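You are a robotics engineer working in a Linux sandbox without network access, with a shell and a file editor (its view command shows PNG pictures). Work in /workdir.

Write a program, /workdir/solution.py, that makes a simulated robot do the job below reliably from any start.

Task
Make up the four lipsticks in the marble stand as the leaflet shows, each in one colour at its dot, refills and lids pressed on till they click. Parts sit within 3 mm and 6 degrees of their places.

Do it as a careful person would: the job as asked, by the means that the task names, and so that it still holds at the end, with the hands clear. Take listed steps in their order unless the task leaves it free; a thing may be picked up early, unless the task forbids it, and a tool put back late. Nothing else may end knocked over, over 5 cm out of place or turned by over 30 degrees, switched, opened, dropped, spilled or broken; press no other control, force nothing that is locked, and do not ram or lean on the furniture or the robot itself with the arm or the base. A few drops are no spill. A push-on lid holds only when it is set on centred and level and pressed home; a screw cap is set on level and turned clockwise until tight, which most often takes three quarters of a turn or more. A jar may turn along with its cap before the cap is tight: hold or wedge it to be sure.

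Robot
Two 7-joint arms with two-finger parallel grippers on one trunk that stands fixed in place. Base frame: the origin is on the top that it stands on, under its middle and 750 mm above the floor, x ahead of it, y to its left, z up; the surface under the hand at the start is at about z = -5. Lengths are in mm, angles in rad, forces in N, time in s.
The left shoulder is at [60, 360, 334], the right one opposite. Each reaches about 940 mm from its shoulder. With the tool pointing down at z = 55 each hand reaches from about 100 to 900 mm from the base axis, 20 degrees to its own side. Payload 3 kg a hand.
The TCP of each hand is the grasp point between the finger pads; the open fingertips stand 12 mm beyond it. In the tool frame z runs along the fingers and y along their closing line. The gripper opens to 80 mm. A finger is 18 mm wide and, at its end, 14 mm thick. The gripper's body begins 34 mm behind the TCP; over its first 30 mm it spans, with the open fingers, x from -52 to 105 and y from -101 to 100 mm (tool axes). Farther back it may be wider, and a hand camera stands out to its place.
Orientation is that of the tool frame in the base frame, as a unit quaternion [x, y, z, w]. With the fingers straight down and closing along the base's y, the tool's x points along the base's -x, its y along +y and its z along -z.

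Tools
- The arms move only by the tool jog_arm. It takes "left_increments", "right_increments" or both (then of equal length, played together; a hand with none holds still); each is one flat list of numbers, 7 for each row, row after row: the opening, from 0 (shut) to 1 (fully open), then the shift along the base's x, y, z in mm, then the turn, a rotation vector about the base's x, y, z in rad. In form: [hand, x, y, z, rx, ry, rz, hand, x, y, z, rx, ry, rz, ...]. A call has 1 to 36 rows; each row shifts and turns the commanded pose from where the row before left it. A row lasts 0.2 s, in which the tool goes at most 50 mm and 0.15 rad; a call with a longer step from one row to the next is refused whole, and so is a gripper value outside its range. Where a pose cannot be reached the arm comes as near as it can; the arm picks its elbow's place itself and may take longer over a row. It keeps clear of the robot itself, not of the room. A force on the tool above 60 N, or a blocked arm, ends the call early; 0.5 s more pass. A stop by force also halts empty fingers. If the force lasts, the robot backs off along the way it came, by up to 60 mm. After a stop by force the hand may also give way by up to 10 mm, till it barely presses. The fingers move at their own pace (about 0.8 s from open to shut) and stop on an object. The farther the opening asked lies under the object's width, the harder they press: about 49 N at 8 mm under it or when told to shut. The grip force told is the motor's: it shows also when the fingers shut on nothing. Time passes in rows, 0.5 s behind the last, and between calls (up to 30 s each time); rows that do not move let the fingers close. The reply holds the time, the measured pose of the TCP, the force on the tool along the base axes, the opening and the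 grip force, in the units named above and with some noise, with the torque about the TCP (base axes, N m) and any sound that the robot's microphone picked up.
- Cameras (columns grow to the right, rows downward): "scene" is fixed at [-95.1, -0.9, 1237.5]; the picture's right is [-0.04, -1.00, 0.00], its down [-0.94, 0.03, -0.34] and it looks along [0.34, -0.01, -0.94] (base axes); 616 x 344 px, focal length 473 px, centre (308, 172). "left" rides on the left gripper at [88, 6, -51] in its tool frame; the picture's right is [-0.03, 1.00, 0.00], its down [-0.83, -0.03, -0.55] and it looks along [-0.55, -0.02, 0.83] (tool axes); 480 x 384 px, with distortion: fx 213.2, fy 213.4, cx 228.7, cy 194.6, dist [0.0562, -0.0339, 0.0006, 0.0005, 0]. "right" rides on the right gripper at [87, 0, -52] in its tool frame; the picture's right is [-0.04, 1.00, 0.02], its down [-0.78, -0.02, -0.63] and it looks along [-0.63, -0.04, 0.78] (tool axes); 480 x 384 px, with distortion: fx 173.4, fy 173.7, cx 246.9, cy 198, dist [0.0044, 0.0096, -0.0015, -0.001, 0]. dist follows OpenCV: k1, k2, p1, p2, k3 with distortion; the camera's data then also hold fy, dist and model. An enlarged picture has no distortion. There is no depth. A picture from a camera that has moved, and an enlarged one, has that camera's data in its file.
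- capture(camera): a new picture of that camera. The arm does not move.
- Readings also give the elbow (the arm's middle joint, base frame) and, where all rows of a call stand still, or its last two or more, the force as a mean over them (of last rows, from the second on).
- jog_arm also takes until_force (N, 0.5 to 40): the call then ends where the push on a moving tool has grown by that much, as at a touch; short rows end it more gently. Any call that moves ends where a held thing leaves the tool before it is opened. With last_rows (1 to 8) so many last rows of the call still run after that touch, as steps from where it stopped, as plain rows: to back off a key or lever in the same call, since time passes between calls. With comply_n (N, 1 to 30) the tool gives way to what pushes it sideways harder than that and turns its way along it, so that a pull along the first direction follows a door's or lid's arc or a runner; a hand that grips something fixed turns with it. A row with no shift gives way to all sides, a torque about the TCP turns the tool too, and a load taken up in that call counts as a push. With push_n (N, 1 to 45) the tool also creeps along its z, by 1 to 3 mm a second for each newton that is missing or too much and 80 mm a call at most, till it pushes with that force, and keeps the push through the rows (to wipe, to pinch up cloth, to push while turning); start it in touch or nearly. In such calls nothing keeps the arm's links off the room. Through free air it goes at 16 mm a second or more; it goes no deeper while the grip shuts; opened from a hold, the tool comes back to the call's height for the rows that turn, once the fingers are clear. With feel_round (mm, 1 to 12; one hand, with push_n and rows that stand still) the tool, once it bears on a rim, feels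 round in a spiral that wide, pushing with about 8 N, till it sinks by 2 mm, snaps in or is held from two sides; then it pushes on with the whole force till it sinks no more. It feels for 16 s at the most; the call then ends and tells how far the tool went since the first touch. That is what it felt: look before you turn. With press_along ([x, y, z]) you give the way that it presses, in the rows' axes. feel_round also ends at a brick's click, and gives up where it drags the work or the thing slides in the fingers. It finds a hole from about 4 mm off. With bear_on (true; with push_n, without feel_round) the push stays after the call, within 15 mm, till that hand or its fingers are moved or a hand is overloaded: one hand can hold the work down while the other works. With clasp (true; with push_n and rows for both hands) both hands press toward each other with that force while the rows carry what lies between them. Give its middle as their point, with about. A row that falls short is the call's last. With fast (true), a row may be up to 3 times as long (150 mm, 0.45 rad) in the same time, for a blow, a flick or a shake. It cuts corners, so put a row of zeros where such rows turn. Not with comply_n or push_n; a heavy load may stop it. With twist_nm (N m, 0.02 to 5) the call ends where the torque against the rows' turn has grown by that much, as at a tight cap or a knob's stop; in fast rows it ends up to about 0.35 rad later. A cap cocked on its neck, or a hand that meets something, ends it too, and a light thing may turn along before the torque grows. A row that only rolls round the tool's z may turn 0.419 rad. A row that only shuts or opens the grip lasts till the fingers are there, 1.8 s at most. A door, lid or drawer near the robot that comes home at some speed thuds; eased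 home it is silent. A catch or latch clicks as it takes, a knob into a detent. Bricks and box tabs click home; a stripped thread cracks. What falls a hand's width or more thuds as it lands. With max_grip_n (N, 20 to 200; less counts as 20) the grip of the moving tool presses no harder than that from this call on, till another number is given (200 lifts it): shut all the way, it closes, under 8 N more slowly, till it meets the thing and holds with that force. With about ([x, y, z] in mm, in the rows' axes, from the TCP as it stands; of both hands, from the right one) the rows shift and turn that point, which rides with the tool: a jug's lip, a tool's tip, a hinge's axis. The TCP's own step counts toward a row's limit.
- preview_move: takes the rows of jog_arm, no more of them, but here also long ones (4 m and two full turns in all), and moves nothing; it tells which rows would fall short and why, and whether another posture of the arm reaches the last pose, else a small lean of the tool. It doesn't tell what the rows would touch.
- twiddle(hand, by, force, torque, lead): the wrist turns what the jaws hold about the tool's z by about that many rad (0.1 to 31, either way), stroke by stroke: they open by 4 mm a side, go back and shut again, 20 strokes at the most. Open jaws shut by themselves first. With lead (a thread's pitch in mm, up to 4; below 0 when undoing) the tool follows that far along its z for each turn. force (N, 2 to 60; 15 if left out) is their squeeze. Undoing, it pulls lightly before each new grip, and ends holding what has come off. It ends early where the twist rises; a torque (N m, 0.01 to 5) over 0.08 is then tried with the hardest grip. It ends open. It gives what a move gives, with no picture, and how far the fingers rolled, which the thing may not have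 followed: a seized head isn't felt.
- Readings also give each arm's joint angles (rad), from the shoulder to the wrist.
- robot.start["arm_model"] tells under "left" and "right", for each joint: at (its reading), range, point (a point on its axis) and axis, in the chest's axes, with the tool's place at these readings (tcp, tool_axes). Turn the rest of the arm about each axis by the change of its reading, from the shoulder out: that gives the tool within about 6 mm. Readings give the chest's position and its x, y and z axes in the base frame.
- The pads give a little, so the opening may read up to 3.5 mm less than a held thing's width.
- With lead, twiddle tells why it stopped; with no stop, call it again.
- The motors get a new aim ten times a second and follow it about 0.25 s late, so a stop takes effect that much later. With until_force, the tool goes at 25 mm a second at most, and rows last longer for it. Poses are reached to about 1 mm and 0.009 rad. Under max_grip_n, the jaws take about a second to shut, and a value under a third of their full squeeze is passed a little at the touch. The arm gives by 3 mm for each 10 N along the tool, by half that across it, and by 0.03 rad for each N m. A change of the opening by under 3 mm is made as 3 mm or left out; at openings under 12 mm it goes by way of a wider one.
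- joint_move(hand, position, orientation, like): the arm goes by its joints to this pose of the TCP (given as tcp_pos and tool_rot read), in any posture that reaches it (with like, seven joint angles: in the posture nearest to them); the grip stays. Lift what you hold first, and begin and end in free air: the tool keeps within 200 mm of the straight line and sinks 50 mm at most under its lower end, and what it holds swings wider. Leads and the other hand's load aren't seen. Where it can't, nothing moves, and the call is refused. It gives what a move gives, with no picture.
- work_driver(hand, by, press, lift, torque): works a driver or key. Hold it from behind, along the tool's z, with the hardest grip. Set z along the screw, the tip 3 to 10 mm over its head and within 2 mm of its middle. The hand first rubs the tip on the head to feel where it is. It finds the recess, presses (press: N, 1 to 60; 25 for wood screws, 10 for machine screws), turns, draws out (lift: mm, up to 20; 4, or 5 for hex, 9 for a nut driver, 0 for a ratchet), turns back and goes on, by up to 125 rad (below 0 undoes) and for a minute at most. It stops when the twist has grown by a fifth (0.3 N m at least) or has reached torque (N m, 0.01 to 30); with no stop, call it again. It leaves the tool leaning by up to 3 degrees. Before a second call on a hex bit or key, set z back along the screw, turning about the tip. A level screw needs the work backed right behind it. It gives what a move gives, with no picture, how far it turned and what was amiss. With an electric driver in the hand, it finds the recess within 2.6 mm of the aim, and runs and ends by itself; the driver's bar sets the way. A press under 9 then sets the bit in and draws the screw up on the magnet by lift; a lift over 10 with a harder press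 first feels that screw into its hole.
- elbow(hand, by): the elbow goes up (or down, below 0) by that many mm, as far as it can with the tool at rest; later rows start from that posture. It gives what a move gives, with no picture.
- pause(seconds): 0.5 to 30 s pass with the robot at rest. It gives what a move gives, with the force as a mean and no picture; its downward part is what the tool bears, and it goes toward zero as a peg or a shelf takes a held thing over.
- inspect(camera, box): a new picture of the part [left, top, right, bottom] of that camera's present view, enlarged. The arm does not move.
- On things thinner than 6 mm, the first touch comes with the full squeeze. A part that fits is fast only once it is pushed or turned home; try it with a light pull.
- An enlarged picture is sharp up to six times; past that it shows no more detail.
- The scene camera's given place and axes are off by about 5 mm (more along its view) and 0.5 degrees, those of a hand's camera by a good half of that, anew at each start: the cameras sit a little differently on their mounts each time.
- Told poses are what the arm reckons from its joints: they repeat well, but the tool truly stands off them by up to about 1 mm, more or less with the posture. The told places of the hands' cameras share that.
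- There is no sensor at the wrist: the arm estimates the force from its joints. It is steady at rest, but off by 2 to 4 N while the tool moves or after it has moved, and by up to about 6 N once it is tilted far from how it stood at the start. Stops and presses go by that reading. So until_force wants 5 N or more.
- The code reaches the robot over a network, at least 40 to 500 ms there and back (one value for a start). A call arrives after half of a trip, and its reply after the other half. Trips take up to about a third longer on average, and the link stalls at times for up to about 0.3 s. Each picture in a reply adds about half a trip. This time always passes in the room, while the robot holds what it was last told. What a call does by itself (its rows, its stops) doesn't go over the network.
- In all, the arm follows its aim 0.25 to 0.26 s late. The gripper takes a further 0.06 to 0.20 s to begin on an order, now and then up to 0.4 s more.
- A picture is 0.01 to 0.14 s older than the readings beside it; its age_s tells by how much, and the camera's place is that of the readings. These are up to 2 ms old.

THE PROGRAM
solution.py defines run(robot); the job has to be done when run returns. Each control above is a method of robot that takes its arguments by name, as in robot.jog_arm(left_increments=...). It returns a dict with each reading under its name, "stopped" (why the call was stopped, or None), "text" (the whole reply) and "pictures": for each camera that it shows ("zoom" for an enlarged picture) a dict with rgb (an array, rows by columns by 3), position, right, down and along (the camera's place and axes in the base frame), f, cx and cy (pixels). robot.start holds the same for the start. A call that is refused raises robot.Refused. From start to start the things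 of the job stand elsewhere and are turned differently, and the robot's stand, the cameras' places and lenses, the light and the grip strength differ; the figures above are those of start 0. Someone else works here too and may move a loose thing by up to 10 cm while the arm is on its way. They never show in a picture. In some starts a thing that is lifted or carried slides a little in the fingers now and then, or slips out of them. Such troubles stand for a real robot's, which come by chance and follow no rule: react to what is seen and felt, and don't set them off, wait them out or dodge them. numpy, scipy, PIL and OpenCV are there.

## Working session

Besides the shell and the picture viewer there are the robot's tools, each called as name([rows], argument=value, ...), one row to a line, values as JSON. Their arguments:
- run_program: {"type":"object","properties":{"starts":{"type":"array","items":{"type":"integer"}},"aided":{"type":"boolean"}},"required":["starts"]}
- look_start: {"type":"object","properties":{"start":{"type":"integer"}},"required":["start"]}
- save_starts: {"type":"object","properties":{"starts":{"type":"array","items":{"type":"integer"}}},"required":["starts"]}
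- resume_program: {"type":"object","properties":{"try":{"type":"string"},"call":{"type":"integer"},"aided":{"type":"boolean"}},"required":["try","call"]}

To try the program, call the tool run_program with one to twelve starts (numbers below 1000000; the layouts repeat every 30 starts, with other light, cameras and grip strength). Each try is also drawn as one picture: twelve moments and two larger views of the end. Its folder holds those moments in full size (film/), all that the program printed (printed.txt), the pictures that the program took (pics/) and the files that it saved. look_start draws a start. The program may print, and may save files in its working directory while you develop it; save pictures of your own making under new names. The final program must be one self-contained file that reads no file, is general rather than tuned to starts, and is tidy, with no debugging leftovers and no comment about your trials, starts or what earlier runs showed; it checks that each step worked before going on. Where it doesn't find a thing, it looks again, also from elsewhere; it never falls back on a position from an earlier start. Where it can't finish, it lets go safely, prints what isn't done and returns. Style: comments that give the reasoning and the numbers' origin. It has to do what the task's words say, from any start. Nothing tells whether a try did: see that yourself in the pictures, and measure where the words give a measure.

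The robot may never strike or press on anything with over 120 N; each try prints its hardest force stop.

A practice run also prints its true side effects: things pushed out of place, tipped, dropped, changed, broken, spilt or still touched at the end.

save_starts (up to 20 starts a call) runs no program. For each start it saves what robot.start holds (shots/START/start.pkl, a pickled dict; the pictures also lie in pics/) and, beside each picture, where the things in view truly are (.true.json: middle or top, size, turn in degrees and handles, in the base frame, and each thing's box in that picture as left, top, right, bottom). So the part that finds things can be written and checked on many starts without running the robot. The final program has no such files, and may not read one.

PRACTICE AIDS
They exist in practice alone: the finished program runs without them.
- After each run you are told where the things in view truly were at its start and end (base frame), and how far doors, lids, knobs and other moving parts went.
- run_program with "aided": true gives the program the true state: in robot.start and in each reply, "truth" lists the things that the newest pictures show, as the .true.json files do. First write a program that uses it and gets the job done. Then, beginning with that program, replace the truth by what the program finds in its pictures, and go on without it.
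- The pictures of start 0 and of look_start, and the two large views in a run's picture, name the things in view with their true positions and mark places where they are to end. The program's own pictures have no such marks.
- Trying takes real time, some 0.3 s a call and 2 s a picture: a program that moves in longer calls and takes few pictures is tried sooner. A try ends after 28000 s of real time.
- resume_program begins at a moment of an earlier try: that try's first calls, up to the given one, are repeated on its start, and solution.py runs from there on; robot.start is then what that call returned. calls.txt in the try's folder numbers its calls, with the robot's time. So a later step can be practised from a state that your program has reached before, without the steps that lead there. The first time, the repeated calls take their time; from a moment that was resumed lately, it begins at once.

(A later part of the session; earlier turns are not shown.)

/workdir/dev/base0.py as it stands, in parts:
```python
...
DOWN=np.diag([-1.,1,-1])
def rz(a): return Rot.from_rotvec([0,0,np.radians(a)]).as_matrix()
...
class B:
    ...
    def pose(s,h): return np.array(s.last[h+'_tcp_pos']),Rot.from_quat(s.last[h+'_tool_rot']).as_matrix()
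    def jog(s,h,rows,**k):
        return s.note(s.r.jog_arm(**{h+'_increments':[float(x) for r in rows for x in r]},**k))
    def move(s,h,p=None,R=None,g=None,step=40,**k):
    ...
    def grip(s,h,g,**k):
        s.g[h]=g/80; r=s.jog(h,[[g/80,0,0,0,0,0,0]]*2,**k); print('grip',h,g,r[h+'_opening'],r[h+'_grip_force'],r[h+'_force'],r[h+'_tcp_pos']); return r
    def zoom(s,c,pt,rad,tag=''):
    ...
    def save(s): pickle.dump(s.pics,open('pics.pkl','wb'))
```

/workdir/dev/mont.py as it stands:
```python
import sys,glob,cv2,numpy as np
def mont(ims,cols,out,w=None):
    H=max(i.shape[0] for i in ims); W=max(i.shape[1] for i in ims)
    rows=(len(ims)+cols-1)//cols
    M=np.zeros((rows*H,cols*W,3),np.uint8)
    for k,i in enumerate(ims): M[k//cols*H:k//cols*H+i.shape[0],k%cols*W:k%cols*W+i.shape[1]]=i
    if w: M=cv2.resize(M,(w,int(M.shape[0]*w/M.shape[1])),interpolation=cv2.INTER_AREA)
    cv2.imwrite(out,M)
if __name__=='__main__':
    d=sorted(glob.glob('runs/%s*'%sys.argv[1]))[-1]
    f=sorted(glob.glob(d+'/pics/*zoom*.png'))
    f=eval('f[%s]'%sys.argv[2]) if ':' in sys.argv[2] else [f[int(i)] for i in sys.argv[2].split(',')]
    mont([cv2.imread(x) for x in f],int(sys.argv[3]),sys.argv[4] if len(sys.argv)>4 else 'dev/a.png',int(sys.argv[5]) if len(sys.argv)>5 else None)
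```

View /workdir/dev/a.png

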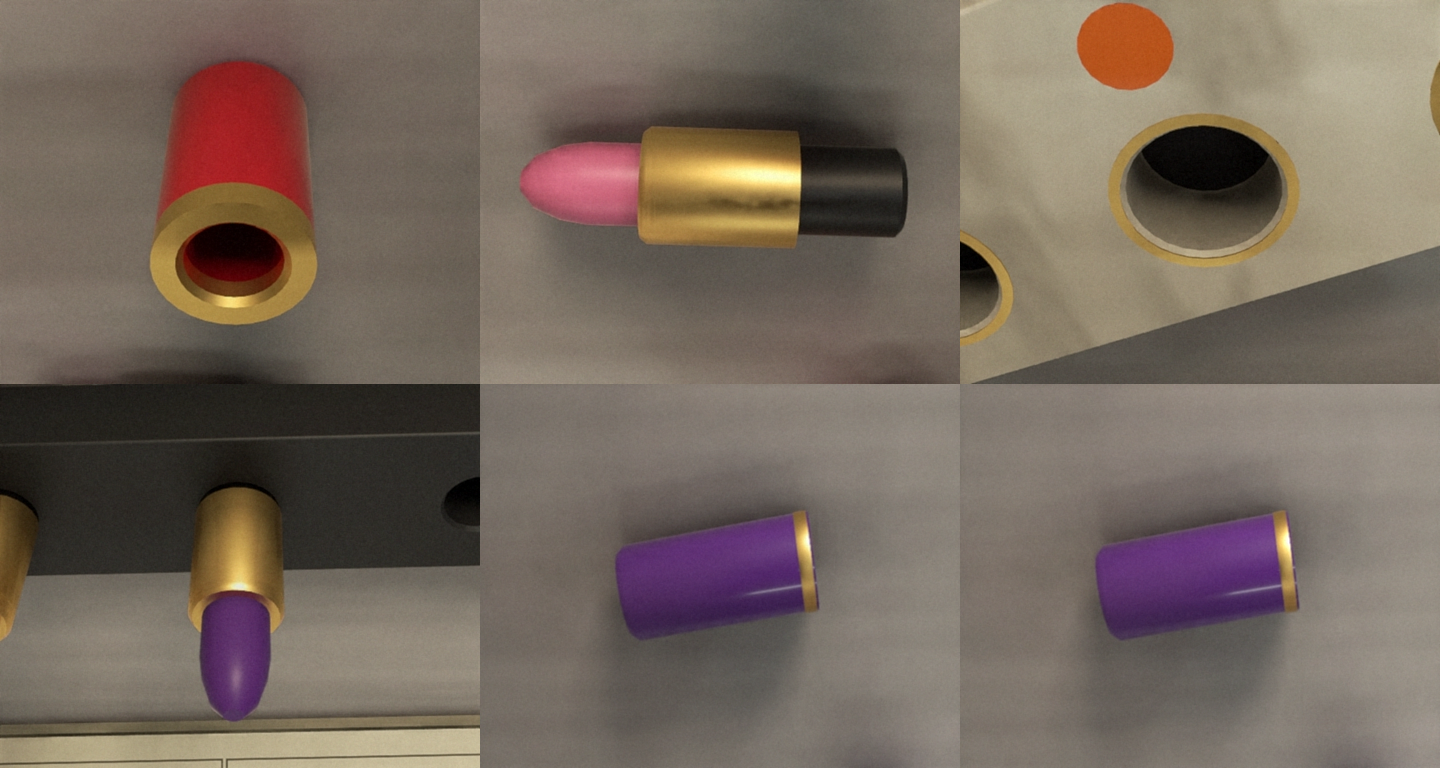

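View /workdir/dev/b.png

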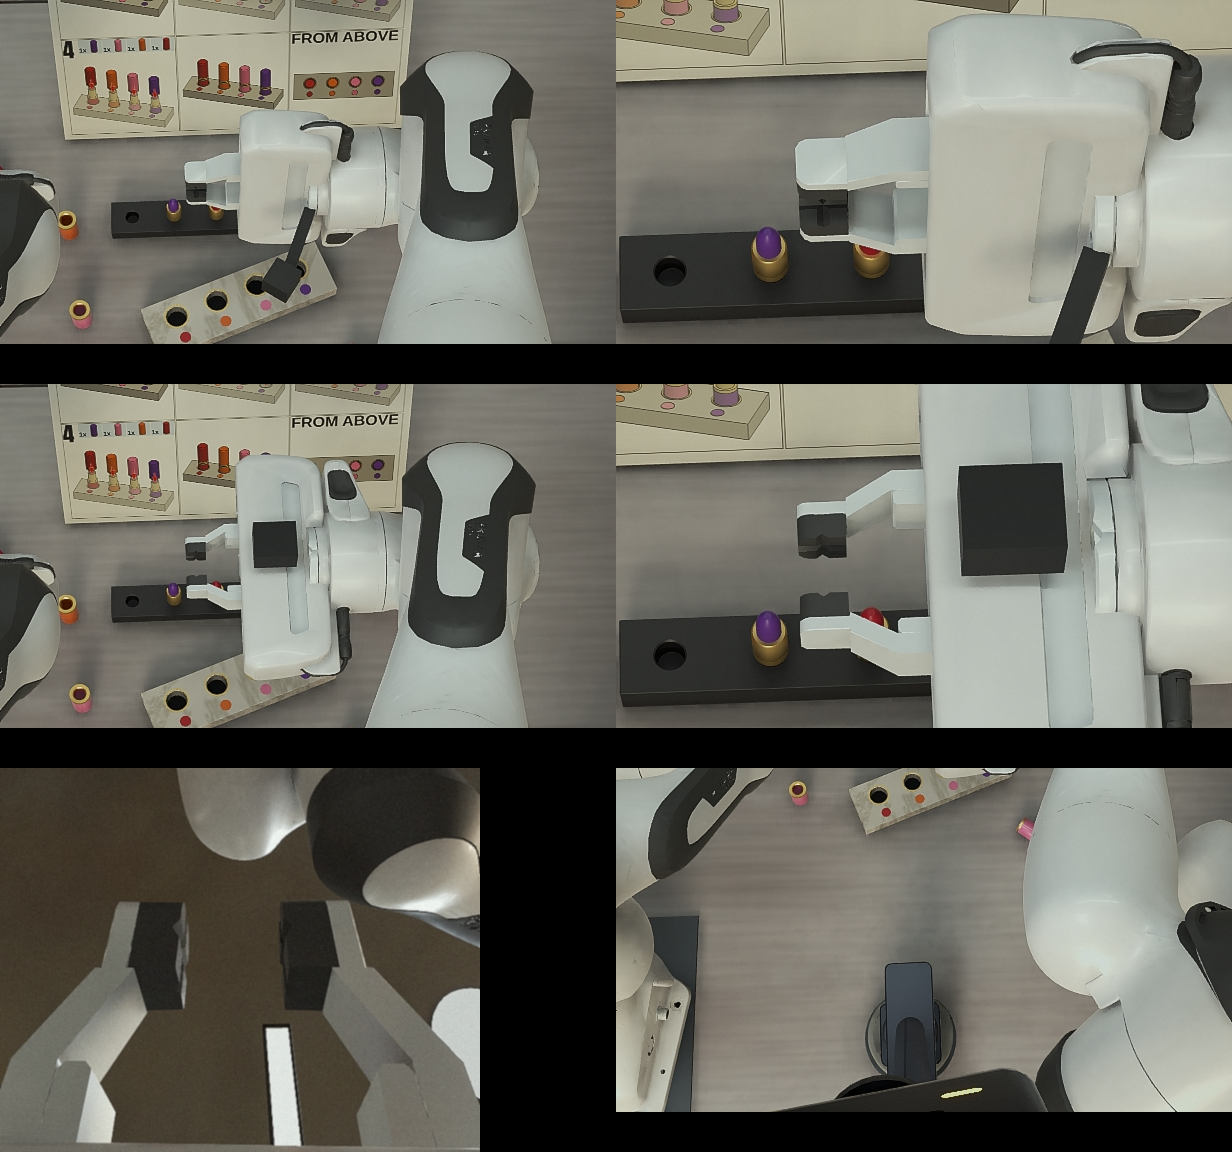

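```bash
cd /workdir; cat > dev/m2.py <<'E'
import json,cv2,numpy as np
np.set_printoptions(precision=2,suppress=True)
P=json.load(open('runs/004_start0/pics/006_zoom.json')); im=cv2.imread('runs/004_start0/pics/006_zoom.png')
def bp(u,v,z):
    d=np.array(P['along'])+np.array(P['right'])*(u-P['cx'])/P['f']+np.array(P['down'])*(v-P['cy'])/P['f']
    o=np.array(P['position']); return o+d*(z-o[2])/d[2]
c=[bp(u-616,v-688,18) for u,v in [(776,921),(1075,803),(1113,885),(812,1004)]]
ctr=np.mean(c,0); ex=(c[1]+c[2]-c[0]-c[3])/2; print(np.linalg.norm(ex),np.linalg.norm(c[0]+c[1]-c[2]-c[3])/2,ctr,np.degrees(np.arctan2(ex[1],ex[0]))); ex/=np.linalg.norm(ex); ey=np.cross([0,0,1],ex)
hsv=cv2.cvtColor(im,cv2.COLOR_BGR2HSV)
m=((hsv[...,1]>70)).astype(np.uint8)
cs,_=cv2.findContours(m,cv2.RETR_EXTERNAL,cv2.CHAIN_APPROX_NONE)
for k in cs:
    if len(k)>30:
        (u,v),(a,b),t=cv2.fitEllipse(cv2.convexHull(k)); p=bp(u,v,18)-ctr
        print(round(p@ex,1),round(p@ey,1),round(b*np.linalg.norm(bp(u+1,v,18)-bp(u,v,18)),1))
# gaps of lying parts to rack / leaflet / stand / others
def boxd(p,t):
    a=np.radians(t['yaw']); R=np.array([[np.cos(a),np.sin(a)],[-np.sin(a),np.cos(a)]]); q=np.abs((p-np.array(t['centre'][:2]))@R.T)-np.array(t['size'][:2])/2
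    return np.linalg.norm(np.maximum(q,0),axis=-1)+np.minimum(q.max(-1),0)
for s in range(30):
    T=json.load(open(f'shots/{s}/pics/000_scene.true.json'))['things']
    big=[t for t in T if t['name'] in('leaflet','refill rack','lipstick stand')]
    for t in T:
        if t in big: continue
        if not t['name'].startswith('lipstick'): print(s,t); continue
        if t['name'].endswith('refill') and t['tilt']==0: continue
        a=np.radians(t['yaw']); d=np.array([np.cos(a),np.sin(a)])*(t['tilt']==90)
        p=np.array(t['centre'][:2])+np.outer([-.4,0,.4],d)*t['size'][2]
        for b in big:
            g=boxd(p,b)-t['size'][0]/2
            if g.min()<(45 if b['name']=='leaflet' else 17): print(s,t['name'][9:],t['centre'][:2],b['name'][-6:],g.round(),'rel yaw',(t['yaw']-b['yaw']+90)%180-90)
E
python3 dev/m2.py
```

```text
205.55288537002232 59.702007781082806 [310.7 -21.4  18. ] -69.54190837589397
94.6 -114.5 51.9
-70.7 -17.5 12.0
-23.6 -17.5 12.4
-70.8 7.9 27.3
23.5 -17.5 11.5
-165.8 50.3 32.7
-23.6 7.9 27.2
70.6 -17.4 11.6
23.4 7.9 27.4
70.4 8.0 27.6
-143.7 153.6 35.2
-27.8 124.4 26.4
16.8 108.1 26.8
179.9 41.6 58.5
133.1 99.7 44.3
0 refill [471.0, -130.0] eaflet [72. 50. 29.] rel yaw 86.0
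1 case [536.0, 343.0] eaflet [36. 36. 36.] rel yaw -73.0
1 refill [460.0, 79.0] eaflet [32. 29. 27.] rel yaw -7.0
2 refill [380.0, 79.0]  stand [21. 18. 15.] rel yaw -8.0
2 lid [464.0, -202.0] eaflet [73. 57. 43.] rel yaw 78.0
2 refill [413.0, -35.0] l rack [27. 18. 11.] rel yaw 22.0
2 lid [355.0, -132.0]  stand [49. 31. 12.] rel yaw 16.0
2 refill [398.0, 240.0] eaflet [26. 49. 72.] rel yaw -84.0
3 refill [430.0, 155.0] l rack [15. 19. 23.] rel yaw 11.0
3 lid [366.0, -59.0]  stand [14. 32. 49.] rel yaw 19.0
4 refill [452.0, -10.0] eaflet [60. 43. 26.] rel yaw 47.0
4 refill [452.0, -10.0] l rack [10. 25. 42.] rel yaw 50.0
4 refill [455.0, 193.0] eaflet [6. 5. 4.] rel yaw 3.0
4 refill [455.0, 193.0] l rack [13. 16. 18.] rel yaw 6.0
5 refill [503.0, -226.0] eaflet [32. 19.  6.] rel yaw -35.0
6 case [481.0, -20.0] eaflet [35. 35. 35.] rel yaw -86.0
6 refill [389.0, 167.0] l rack [13. 14. 16.] rel yaw 4.0
7 refill [398.0, -288.0] eaflet [39. 42. 45.] rel yaw 8.0
7 refill [392.0, -23.0] l rack [18.  8.  7.] rel yaw 3.0
7 refill [384.0, -144.0] l rack [ 1. 10. 18.] rel yaw -22.0
8 refill [457.0, 95.0] eaflet [35. 44. 54.] rel yaw 24.0
8 refill [370.0, -154.0] l rack [7. 7. 6.] rel yaw -1.0
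8 refill [492.0, 71.0] eaflet [-0.  5. 10.] rel yaw 13.0
9 refill [525.0, 105.0] eaflet [ 22.   0. -21.] rel yaw -84.0
9 refill [525.0, 105.0] l rack [-12.  10.  31.] rel yaw -84.0
9 refill [453.0, 64.0] l rack [13. 10.  7.] rel yaw 8.0
10 refill [411.0, -113.0] eaflet [68. 48. 27.] rel yaw 69.0
10 refill [453.0, -43.0] eaflet [-4. 11. 26.] rel yaw -43.0
11 refill [416.0, -41.0] l rack [52. 30.  9.] rel yaw 79.0
12 refill [479.0, 41.0] eaflet [22. 42. 62.] rel yaw 68.0
12 refill [479.0, 41.0] l rack [14. 22. 32.] rel yaw 68.0
12 refill [447.0, -117.0] l rack [2. 4. 5.] rel yaw -4.0
14 case [258.0, 83.0]  stand [14. 14. 14.] rel yaw 22.0
14 refill [384.0, 220.0] l rack [26. 13.  0.] rel yaw -34.0
15 refill [473.0, -108.0] eaflet [51. 34. 17.] rel yaw -46.0
15 lid [460.0, -187.0] eaflet [54. 45. 42.] rel yaw 10.0
15 refill [480.0, 211.0] eaflet [72. 49. 26.] rel yaw 75.0
15 {'name': 'small petal ring', 'centre': [928.0, -258.0, 13.0], 'size': [26.0, 26.0, 11.0], 'yaw': 127.0, 'tilt': 0, 'foot_top_z': [7.0, 18.0]}
16 refill [445.0, -68.0] eaflet [38. 61. 83.] rel yaw -88.0
16 refill [421.0, 114.0]  stand [-1. 20. 41.] rel yaw -67.0
17 refill [435.0, 42.0]  stand [32. 22. 12.] rel yaw 27.0
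17 refill [435.0, 42.0] l rack [14. 24. 34.] rel yaw 27.0
17 refill [458.0, 88.0] l rack [ 5.  9. 16.] rel yaw -17.0
17 refill [425.0, -63.0] l rack [10. 15. 21.] rel yaw -14.0
18 refill [512.0, -29.0] eaflet [ 26.   6. -15.] rel yaw 69.0
18 refill [512.0, -29.0] l rack [-12.   8.  29.] rel yaw 69.0
18 refill [452.0, -173.0] eaflet [68. 55. 43.] rel yaw -34.0
18 refill [434.0, -87.0] l rack [12. 11. 13.] rel yaw 7.0
19 lid [404.0, -189.0] eaflet [36. 44. 52.] rel yaw 25.0
19 {'name': 'small petal ring', 'centre': [868.0, -379.0, 12.0], 'size': [27.0, 27.0, 11.0], 'yaw': 123.0, 'tilt': 0, 'foot_top_z': [6.0, 17.0]}
20 lid [346.0, -383.0] eaflet [71. 54. 37.] rel yaw -60.0
20 refill [352.0, -238.0] eaflet [21. 44. 67.] rel yaw -89.0
22 refill [397.0, 88.0] l rack [10.  4. 14.] rel yaw -26.0
22 refill [513.0, -97.0] eaflet [ 25.   2. -21.] rel yaw 73.0
22 refill [513.0, -97.0] l rack [-18.   3.  27.] rel yaw 73.0
22 refill [390.0, 185.0] eaflet [75. 53. 31.] rel yaw 65.0
22 {'name': 'plastic leaf', 'centre': [877.0, 363.0, 17.0], 'size': [49.0, 25.0, 5.0], 'yaw': -123.0, 'tilt': 1, 'foot_top_z': [14.0, 19.0]}
23 case [538.0, 218.0] eaflet [24. 24. 24.] rel yaw -33.0
24 refill [413.0, 153.0] eaflet [13. 13. 13.] rel yaw 0.0
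24 refill [366.0, -135.0] eaflet [69. 46. 23.] rel yaw -74.0
25 refill [490.0, -112.0] eaflet [33. 57. 82.] rel yaw -88.0
26 refill [479.0, -97.0] eaflet [72. 52. 32.] rel yaw -69.0
27 refill [431.0, -163.0] eaflet [ 29.   9. -11.] rel yaw 65.0
27 refill [449.0, 96.0] eaflet [46. 36. 26.] rel yaw -27.0
27 refill [449.0, 96.0] l rack [-2. 16. 38.] rel yaw -30.0
28 refill [457.0, 35.0] l rack [41. 21.  1.] rel yaw 69.0
28 lid [471.0, -259.0] eaflet [30. 30. 30.] rel yaw 47.0
28 refill [443.0, -67.0] l rack [35. 19.  3.] rel yaw -46.0
28 refill [450.0, -21.0] l rack [34. 19.  4.] rel yaw 44.0
```

```bash
cd /workdir; cat > dev/e2.py <<'E'
def run(robot):
    b=B(robot); T=robot.start['truth']
    L=[t for t in T if t['name']=='leaflet'][0]; a=np.radians(L['yaw']+90); n=np.array([np.cos(a),np.sin(a),0])
    t=max([t for t in T if t['name'].endswith('refill')],key=lambda t:n@t['centre']); c=np.array(t['centre'])
    b.move('left',b.pose('left')[0]*[1,1,0]+[0,0,340]); b.move('right',b.pose('right')[0]*[1,1,0]+[0,0,340])
    b.move('left',[400,450,340]); b.move('right',[400,-450,340])
    b.zoom('scene',c,70)
    h='left' if c[1]>0 else 'right'
    b.move(h,c-n*80+[0,0,200],rz(np.degrees(a))@DOWN)
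    b.move(h,c+[0,0,90],rz(np.degrees(a))@DOWN)
    b.zoom(h,c,55)
    b.move(h,c+[0,0,170],rz(np.degrees(a)+(-70 if h=='left' else 70))@DOWN)
    b.zoom(h,c,55)
    b.save()
    print(' '*1500)
E
cat dev/base0.py dev/e2.py > solution.py
```

```text
(no output)
```

run_program(starts=[9,18,22,4], aided=true)

```text
start 9: the program ran to its end; ended at 14 s after 10 calls; force stops 0; side effects: none; picture: runs/006_start9/film.png
truly, at the start (base frame, mm): lipstick stand middle [360.0, 100.0, 8.0], turned -94.0 degrees; lipstick case middle [321.0, 419.0, 14.0], turned -152.0 degrees; lipstick case middle [371.0, 314.0, 14.0], turned 75.0 degrees; lipstick case middle [215.0, 26.0, 14.0], turned 86.0 degrees; lipstick case middle [449.0, 330.0, 14.0], turned -121.0 degrees; lipstick refill middle [525.0, 105.0, 5.0], turned 11.0 degrees; lipstick lid middle [384.0, -195.0, 7.0], turned 74.0 degrees; lipstick refill middle [490.0, -95.0, 5.0], turned 89.0 degrees; lipstick lid middle [419.0, -102.0, 7.0], turned 177.0 degrees; lipstick refill middle [344.0, 231.0, 5.0], turned 2.0 degrees; lipstick lid middle [236.0, -107.0, 7.0], turned -124.0 degrees; lipstick refill middle [453.0, 64.0, 5.0], turned -77.0 degrees; lipstick lid middle [245.0, -220.0, 7.0], turned 61.0 degrees; leaflet middle [637.0, 88.0, 136.0], turned -85.0 degrees; refill rack middle [490.0, 75.0, 6.0], turned -85.0 degrees
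truly, at the end (base frame, mm): lipstick stand middle [360.0, 100.0, 8.0], turned -94.0 degrees; lipstick case middle [371.0, 314.0, 14.0], turned 75.0 degrees; lipstick case middle [215.0, 26.0, 14.0], turned 86.0 degrees; lipstick case middle [449.0, 330.0, 14.0], turned -121.0 degrees; lipstick refill middle [525.0, 105.0, 5.0], turned 11.0 degrees; lipstick lid middle [384.0, -195.0, 7.0], turned 74.0 degrees; lipstick refill middle [490.0, -95.0, 5.0], turned 89.0 degrees; lipstick lid middle [419.0, -102.0, 7.0], turned 177.0 degrees; lipstick refill middle [344.0, 231.0, 5.0], turned 2.0 degrees; lipstick lid middle [236.0, -107.0, 7.0], turned -124.0 degrees; lipstick refill middle [453.0, 64.0, 5.0], turned -77.0 degrees; lipstick lid middle [245.0, -220.0, 7.0], turned 61.0 degrees; leaflet middle [637.0, 88.0, 136.0], turned -85.0 degrees; refill rack middle [490.0, 75.0, 6.0], turned -85.0 degrees
move left [597.  289.6 340. ] err [-0.8  0.   0.4] [0. 0. 0.] F [0.0, 0.6, -1.0] None t 1.0
move right [ 489.3 -220.2  340. ] err [ 0.1  0.4 -0.3] [0. 0. 0.] F [0.4, 0.6, 0.0] None t 1.7
move left [400. 450. 340.] err [ 0.2  0.6 -0.3] [-0.11 -0.11 -0.  ] F [0.5, -0.7, 0.6] None t 3.9
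move right [ 400. -450.  340.] err [-0.4 -0.5  0. ] [ 0.23 -0.11  0.  ] F [1.1, 2.3, -0.8] None t 5.8
move left [445.3   98.03 205.  ] err [-0.1   1.37  0.2 ] [ 0.22  0.24 -0.07] F [-0.1, -1.3, 0.4] None t 9.3
move left [525. 105.  95.] err [ 0.5 -1.3  0.3] [-0.1  -0.23 -0.07] F [-0.2, -0.2, 1.4] None t 11.4
move left [525. 105. 175.] err [-1.1 -0.5  1.3] [0.06 0.1  0.  ] F [-0.4, -0.7, 0.3] None t 14.1

start 18: the program ran to its end; ended at 15 s after 10 calls; force stops 0; side effects: none; picture: runs/006_start18/film.png
truly, at the start (base frame, mm): lipstick stand middle [342.0, 16.0, 2.0], turned -96.0 degrees; lipstick case middle [328.0, 282.0, 8.0], turned 173.0 degrees; lipstick case middle [231.0, 161.0, 8.0], turned -28.0 degrees; lipstick case middle [330.0, 216.0, 8.0], turned -22.0 degrees; lipstick case middle [545.0, 341.0, 8.0], turned 91.0 degrees; lipstick refill middle [512.0, -29.0, -1.0], turned -25.0 degrees; lipstick lid middle [354.0, -313.0, 2.0], turned -159.0 degrees; lipstick refill middle [452.0, -173.0, -1.0], turned 52.0 degrees; lipstick lid middle [429.0, -229.0, 14.0], turned -53.0 degrees; lipstick refill middle [441.0, 154.0, -1.0], turned 40.0 degrees; lipstick lid middle [208.0, -129.0, 2.0], turned 53.0 degrees; lipstick refill middle [434.0, -87.0, -1.0], turned 93.0 degrees; lipstick lid middle [282.0, -379.0, 2.0], turned -77.0 degrees; leaflet middle [624.0, -14.0, 124.0], turned -94.0 degrees; refill rack middle [478.0, -3.0, 1.0], turned 86.0 degrees
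truly, at the end (base frame, mm): lipstick stand middle [342.0, 16.0, 2.0], turned -96.0 degrees; lipstick case middle [328.0, 282.0, 8.0], turned 173.0 degrees; lipstick case middle [231.0, 161.0, 8.0], turned -28.0 degrees; lipstick case middle [330.0, 216.0, 8.0], turned -22.0 degrees; lipstick case middle [545.0, 341.0, 8.0], turned 91.0 degrees; lipstick refill middle [512.0, -29.0, -1.0], turned -25.0 degrees; lipstick lid middle [354.0, -313.0, 2.0], turned -159.0 degrees; lipstick refill middle [452.0, -173.0, -1.0], turned 52.0 degrees; lipstick lid middle [429.0, -229.0, 14.0], turned -53.0 degrees; lipstick refill middle [441.0, 154.0, -1.0], turned 40.0 degrees; lipstick lid middle [208.0, -129.0, 2.0], turned 53.0 degrees; lipstick refill middle [434.0, -87.0, -1.0], turned 93.0 degrees; lipstick lid middle [282.0, -379.0, 2.0], turned -77.0 degrees; leaflet middle [624.0, -14.0, 124.0], turned -94.0 degrees; refill rack middle [478.0, -3.0, 1.0], turned 86.0 degrees
move left [662.8 131.8 340. ] err [ 0.  -0.3 -0.4] [ 0.    0.   -0.11] F [0.0, -2.0, 0.0] None t 1.0
move right [ 539.5 -336.1  340. ] err [-0.1 -0.1  0.3] [0. 0. 0.] F [-1.6, -1.8, -1.1] None t 2.0
move left [400. 450. 340.] err [-0.2  0.6  0.8] [-0.11  0.    0.  ] F [-0.7, -0.6, 0.5] None t 5.1
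move right [ 400. -450.  340.] err [-0.7 -0.1 -0.7] [ 0.11 -0.23  0.  ] F [-0.2, -0.1, 0.9] None t 6.7
move right [432.19 -23.42 199.  ] err [-0.19  0.92  0.3 ] [-0.11  0.23  0.1 ] F [-0.1, -1.1, -1.5] None t 10.2
move right [512. -29.  89.] err [ 0.1 -0.5 -0.2] [0.01 0.34 0.1 ] F [-1.1, -1.2, -0.6] None t 11.6
move right [512. -29. 169.] err [0.7 0.6 0.4] [ 0.16 -0.03 -0.24] F [-0.2, -1.3, -0.9] None t 14.5

start 22: the program ran to its end; ended at 17 s after 10 calls; force stops 0; side effects: none; picture: runs/006_start22/film.png
truly, at the start (base frame, mm): lipstick stand middle [336.0, -99.0, 11.0], turned 108.0 degrees; lipstick case middle [240.0, 155.0, 18.0], turned 126.0 degrees; lipstick case middle [433.0, -282.0, 18.0], turned -115.0 degrees; lipstick case middle [327.0, 133.0, 18.0], turned 75.0 degrees; lipstick case middle [169.0, -188.0, 18.0], turned 29.0 degrees; lipstick refill middle [397.0, 88.0, 8.0], turned -102.0 degrees; lipstick lid middle [252.0, 232.0, 11.0], turned -38.0 degrees; lipstick refill middle [513.0, -97.0, 8.0], turned -3.0 degrees; lipstick lid middle [488.0, -242.0, 24.0], turned -90.0 degrees; lipstick refill middle [390.0, 185.0, 8.0], turned -11.0 degrees; lipstick lid middle [75.0, 187.0, 11.0], turned 87.0 degrees; lipstick refill middle [407.0, -50.0, 8.0], turned -74.0 degrees; lipstick lid middle [253.0, -293.0, 11.0], turned 4.0 degrees; leaflet middle [597.0, 33.0, 138.0], turned -76.0 degrees; plastic leaf middle [877.0, 363.0, 17.0], turned -123.0 degrees; refill rack middle [455.0, -4.0, 9.0], turned -76.0 degrees
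truly, at the end (base frame, mm): lipstick stand middle [336.0, -99.0, 11.0], turned 108.0 degrees; lipstick case middle [240.0, 155.0, 18.0], turned 126.0 degrees; lipstick case middle [433.0, -282.0, 18.0], turned -115.0 degrees; lipstick case middle [327.0, 133.0, 18.0], turned 75.0 degrees; lipstick case middle [169.0, -188.0, 18.0], turned 29.0 degrees; lipstick refill middle [397.0, 88.0, 8.0], turned -102.0 degrees; lipstick lid middle [252.0, 232.0, 11.0], turned -38.0 degrees; lipstick refill middle [513.0, -97.0, 8.0], turned -3.0 degrees; lipstick lid middle [488.0, -242.0, 24.0], turned -90.0 degrees; lipstick refill middle [390.0, 185.0, 8.0], turned -11.0 degrees; lipstick lid middle [75.0, 187.0, 11.0], turned 87.0 degrees; lipstick refill middle [407.0, -50.0, 8.0], turned -74.0 degrees; lipstick lid middle [253.0, -293.0, 11.0], turned 4.0 degrees; leaflet middle [597.0, 33.0, 138.0], turned -76.0 degrees; refill rack middle [455.0, -4.0, 9.0], turned -76.0 degrees
move left [613.5 309.5 340. ] err [-0.1  0.2  0.2] [ 0.   -0.11  0.  ] F [-0.1, 1.6, 0.8] None t 1.0
move right [ 557.6 -269.9  340. ] err [0.2 0.1 0.2] [0. 0. 0.] F [-0.3, 0.9, -1.4] None t 2.1
move left [400. 450. 340.] err [-0.9 -0.6 -0.4] [-0.11 -0.34 -0.11] F [0.0, 0.8, 1.7] None t 4.5
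move right [ 400. -450.  340.] err [-0.4  0.3 -0.1] [0.11 0.   0.  ] F [-0.6, 0.6, -1.6] None t 6.8
move right [ 435.38 -116.35  208.  ] err [ 0.82 -0.45  0.1 ] [-0.11 -0.01  0.14] F [-1.6, -0.5, -0.7] None t 10.6
move right [513. -97.  98.] err [-0.4 -0.6 -0.1] [-0.13  0.1   0.14] F [-2.0, -0.2, 0.9] None t 12.3
move right [513. -97. 178.] err [-0.6  0.8  0.1] [ 0.16 -0.01 -0.16] F [-2.2, -0.3, -2.2] None t 16.1

start 4: the program ran to its end; ended at 13 s after 10 calls; force stops 0; side effects: none; picture: runs/006_start4/film.png
truly, at the start (base frame, mm): lipstick stand middle [327.0, 146.0, 9.0], turned -90.0 degrees; lipstick case middle [242.0, 31.0, 14.0], turned 60.0 degrees; lipstick case middle [362.0, 398.0, 14.0], turned 107.0 degrees; lipstick case middle [386.0, 320.0, 14.0], turned -70.0 degrees; lipstick case middle [309.0, 2.0, 14.0], turned 142.0 degrees; lipstick refill middle [422.0, 96.0, 31.0], turned -102.0 degrees; lipstick lid middle [367.0, -146.0, 8.0], turned -150.0 degrees; lipstick refill middle [452.0, -10.0, 5.0], turned -33.0 degrees; lipstick lid middle [425.0, -199.0, 8.0], turned -90.0 degrees; lipstick refill middle [455.0, 193.0, 5.0], turned -77.0 degrees; lipstick lid middle [209.0, -57.0, 8.0], turned 53.0 degrees; lipstick refill middle [416.0, 145.0, 31.0], turned 170.0 degrees; lipstick lid middle [388.0, -78.0, 8.0], turned -82.0 degrees; leaflet middle [578.0, 136.0, 131.0], turned -80.0 degrees; refill rack middle [419.0, 121.0, 7.0], turned -83.0 degrees
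truly, at the end (base frame, mm): lipstick stand middle [327.0, 146.0, 9.0], turned -90.0 degrees; lipstick case middle [242.0, 31.0, 14.0], turned 60.0 degrees; lipstick case middle [362.0, 398.0, 14.0], turned 107.0 degrees; lipstick case middle [386.0, 320.0, 14.0], turned -70.0 degrees; lipstick case middle [309.0, 2.0, 14.0], turned 142.0 degrees; lipstick refill middle [422.0, 96.0, 31.0], turned -102.0 degrees; lipstick lid middle [367.0, -146.0, 8.0], turned -150.0 degrees; lipstick refill middle [452.0, -10.0, 5.0], turned -33.0 degrees; lipstick lid middle [425.0, -199.0, 8.0], turned -90.0 degrees; lipstick refill middle [455.0, 193.0, 5.0], turned -77.0 degrees; lipstick lid middle [209.0, -57.0, 8.0], turned 53.0 degrees; lipstick refill middle [416.0, 145.0, 31.0], turned 170.0 degrees; lipstick lid middle [388.0, -78.0, 8.0], turned -82.0 degrees; leaflet middle [578.0, 136.0, 131.0], turned -80.0 degrees; refill rack middle [419.0, 121.0, 7.0], turned -83.0 degrees
move left [500.4 448.1 340. ] err [-0.1 -0.2  0.6] [0. 0. 0.] F [-0.9, -0.5, -1.5] None t 0.8
move right [ 551.8 -131.3  340. ] err [-0.3 -0.3  0.5] [0. 0. 0.] F [-0.9, 0.1, -0.6] None t 1.7
move left [400. 450. 340.] err [-0.4  0.5 -0.4] [ 0.   -0.23 -0.  ] F [0.5, 0.1, -1.0] None t 3.0
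move right [ 400. -450.  340.] err [ 0.1  3.9 -0.9] [-0.46  0.11  1.03] F [1.6, 17.5, -2.1] None t 5.5
move left [376.22 179.11 205.  ] err [-0.12 -0.81  0.3 ] [-0.1  -0.12 -0.02] F [-0.3, 0.0, -0.1] None t 8.3
move left [455. 193.  95.] err [-0.7  1.1  0.2] [ 0.09  0.24 -0.02] F [-0.3, -1.1, 0.8] None t 9.8
move left [455. 193. 175.] err [ 0.5 -0.5  0.1] [-0.21 -0.14 -0.16] F [-0.7, 0.0, -1.1] None t 12.8
```

```bash
cd /workdir; python3 -c "
import sys,glob,cv2; sys.path.insert(0,'dev')
from mont import mont
ims=[]
for s in (9,18,22,4):
    f=sorted(glob.glob(f'runs/006_start{s}/pics/*zoom.png')); ims+=[cv2.imread(x)[:,68:548] if i==0 else cv2.imread(x) for i,x in enumerate(f)]
mont(ims,3,'dev/a.png',1200)"
```

```text
(no output)
```

View /workdir/dev/a.png

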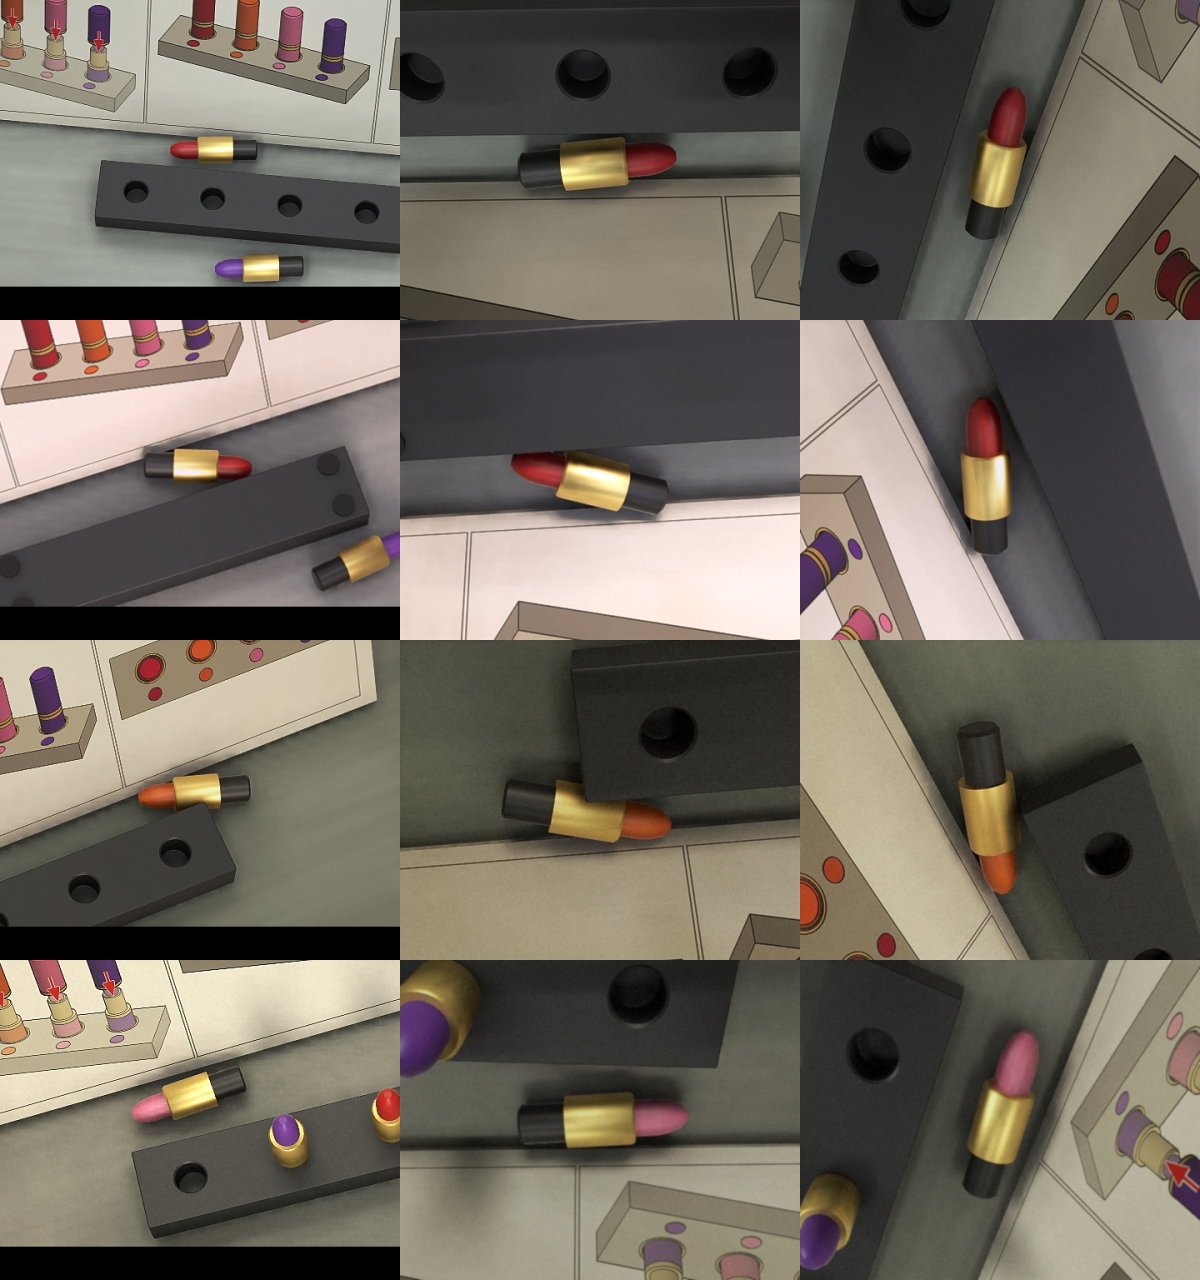

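View /workdir/runs/006_start4/film.png

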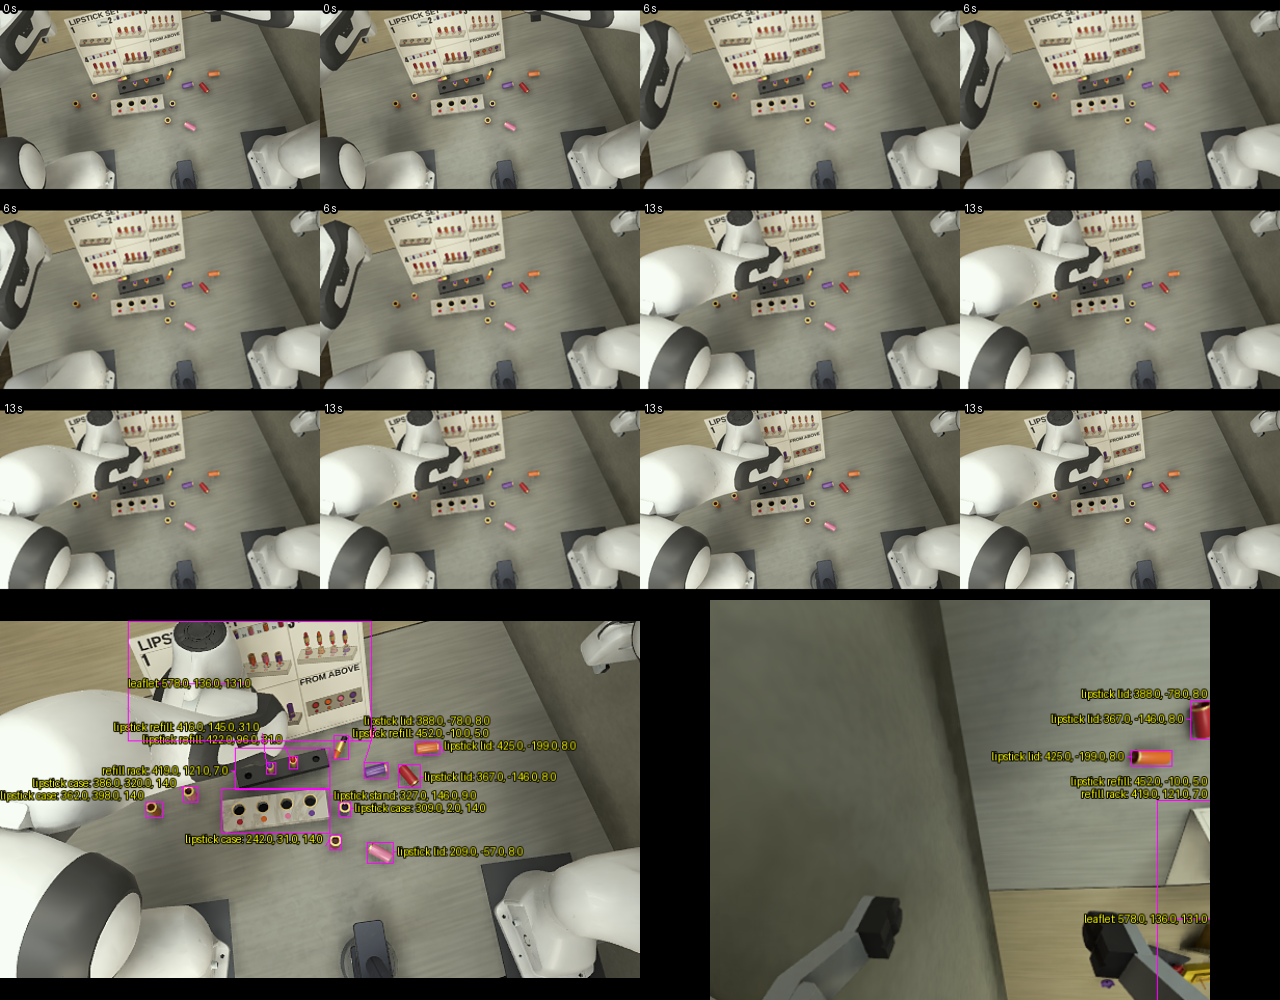

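```bash
cd /workdir
cat > dev/e3.py <<'E'
def run(robot):
    b=B(robot); h='left'
    ex=np.array([.358,-.934,0]); ey=np.array([.934,.358,0]); hole=[np.array([320,-38,0])+ex*k*47.1+ey*7.9 for k in(-1.5,-.5,.5,1.5)]
    Z=lambda z:np.array([0,0,z])
    def show(r,h): print('   ',r[h+'_tcp_pos'],r[h+'_force'],r[h+'_opening'],r['stopped'],[l for l in r['text'].split('\n') if not l.startswith(('left','right','chest','clock'))])
    def steps(h,d,n):
        for i in range(n):
            r=b.jog(h,[[b.g[h],*d,0,0,0]]+[[b.g[h],0,0,0,0,0,0]]*2); show(r,h)
            if abs(r[h+'_force'][2])>42: break
    b.move('right',[450,-250,330])
    b.move(h,[354,224,150],g=45)
    steps(h,[.2,0,0],6); steps(h,[-.2,0,0],6); steps(h,[0,0,0],1)
    b.move(h,[354,224,60],DOWN); b.move(h,[354,224,28],DOWN); b.grip(h,0)
    b.move(h,[354,224,80],DOWN); b.zoom(h,b.pose(h)[0]-Z(15),35,'held case')
    b.move(h,hole[0]+Z(80),DOWN); b.move(h,hole[0]+Z(55),DOWN); b.zoom(h,b.pose(h)[0]-Z(25),35,'held case')
    steps(h,[0,0,-2],14)
    b.grip(h,40); b.move(h,hole[0]+Z(90),DOWN); r=b.zoom(h,hole[0]+Z(25),35,'case in'); print([t for t in r['truth'] if 'case' in t['name']])
    b.move(h,[423,-17,90],DOWN); b.move(h,[423,-17,33],DOWN); b.grip(h,0)
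    b.move(h,[423,-17,95],DOWN,step=10); b.zoom(h,b.pose(h)[0]-Z(5),35,'held refill')
    b.move(h,hole[0]+Z(95),DOWN); b.move(h,hole[0]+Z(72),DOWN); b.zoom(h,b.pose(h)[0]-Z(15),35,'held refill')
    steps(h,[0,0,-1.5],24)
    b.move(h,b.pose(h)[0]+Z(2)); b.grip(h,35); b.move(h,hole[0]+Z(110),DOWN); r=b.zoom(h,hole[0]+Z(45),35,'refill in'); print([t for t in r['truth'] if 'k refill' in t['name']])
    b.move(h,[330,250,250],DOWN)
    b.save()
    print(' '*1500)
E
cat dev/base0.py dev/e3.py > solution.py
```

```text
(no output)
```

run_program(starts=[0], aided=true)

```text
start 0: the program ran to its end; ended at 108 s after 74 calls; force stops 0; side effects: none; picture: runs/007_start0/film.png
truly, at the start (base frame, mm): lipstick stand middle [320.0, -38.0, 6.0], turned -69.0 degrees; lipstick case middle [354.0, 224.0, 12.0], turned -46.0 degrees; lipstick case middle [416.0, 150.0, 12.0], turned 28.0 degrees; lipstick case middle [310.0, 134.0, 12.0], turned 16.0 degrees; lipstick case middle [352.0, -266.0, 12.0], turned 116.0 degrees; lipstick refill middle [423.0, -17.0, 28.0], turned -28.0 degrees; lipstick lid middle [496.0, 242.0, 6.0], turned 39.0 degrees; lipstick refill middle [471.0, -130.0, 3.0], turned -4.0 degrees; lipstick lid middle [428.0, -193.0, 6.0], turned -85.0 degrees; lipstick refill middle [423.0, 207.0, 3.0], turned 86.0 degrees; lipstick lid middle [247.0, -169.0, 6.0], turned 52.0 degrees; lipstick refill middle [423.0, 31.0, 28.0], turned -125.0 degrees; lipstick lid middle [286.0, -307.0, 6.0], turned 98.0 degrees; leaflet middle [620.0, -41.0, 119.0], turned -90.0 degrees; refill rack middle [423.0, 7.0, 5.0], turned -90.0 degrees
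truly, at the end (base frame, mm): lipstick stand middle [321.0, -38.0, 6.0], turned -70.0 degrees; lipstick case middle [303.0, 30.0, 20.0], turned -46.0 degrees; lipstick case middle [416.0, 150.0, 12.0], turned 28.0 degrees; lipstick case middle [310.0, 134.0, 12.0], turned 16.0 degrees; lipstick case middle [352.0, -266.0, 12.0], turned 116.0 degrees; lipstick refill middle [303.0, 30.0, 48.0], turned -28.0 degrees; lipstick lid middle [496.0, 242.0, 6.0], turned 39.0 degrees; lipstick refill middle [471.0, -130.0, 3.0], turned -4.0 degrees; lipstick lid middle [428.0, -193.0, 6.0], turned -85.0 degrees; lipstick refill middle [423.0, 207.0, 3.0], turned 86.0 degrees; lipstick lid middle [247.0, -169.0, 6.0], turned 52.0 degrees; lipstick refill middle [423.0, 31.0, 28.0], turned -125.0 degrees; lipstick lid middle [286.0, -307.0, 6.0], turned 98.0 degrees; refill rack middle [423.0, 7.0, 5.0], turned -90.0 degrees; leaflet middle [620.0, -41.0, 119.0], turned -90.0 degrees
.2 None []
    [303.0, 29.8, 53.3] [-5.1, 7.5, 42.7] 15.2 None []
move left [303.   29.8  55.3] err [ 0.   0.  -1.9] [0. 0. 0.] F [-3.9, 6.4, 36.1] None t 101.5
grip left 35 35.2 0.0 [-0.1, 0.5, -0.7] [303.0, 30.0, 53.3]
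move left [302.09  30.82 110.  ] err [ -0.99   0.78 -10.5 ] [-0.23  0.46  0.23] F [0.1, 2.5, -1.2] None t 104.7
[{'name': 'lipstick refill', 'centre': [303.0, 30.0, 48.0], 'size': [17.0, 17.0, 54.0], 'yaw': -28.0, 'tilt': 0, 'foot_top_z': [22.0, 75.0]}, {'name': 'lipstick refill', 'centre': [471.0, -130.0, 3.0], 'size': [17.0, 17.0, 54.0], 'yaw': -4.0, 'tilt': 90, 'foot_top_z': [-5.0, 12.0]}, {'name': 'lipstick refill', 'centre': [423.0, 207.0, 3.0], 'size': [17.0, 17.0, 54.0], 'yaw': 86.0, 'tilt': 90, 'foot_top_z': [-5.0, 12.0]}, {'name': 'lipstick refill', 'centre': [423.0, 31.0, 28.0], 'size': [17.0, 17.0, 54.0], 'yaw': -125.0, 'tilt': 0, 'foot_top_z': [1.0, 54.0]}]
move left [330. 250. 250.] err [-0.8 -0.3 -0.4] [-0.34 -0.11 -0.23] F [0.0, 1.9, -0.4] None t 107.6
```

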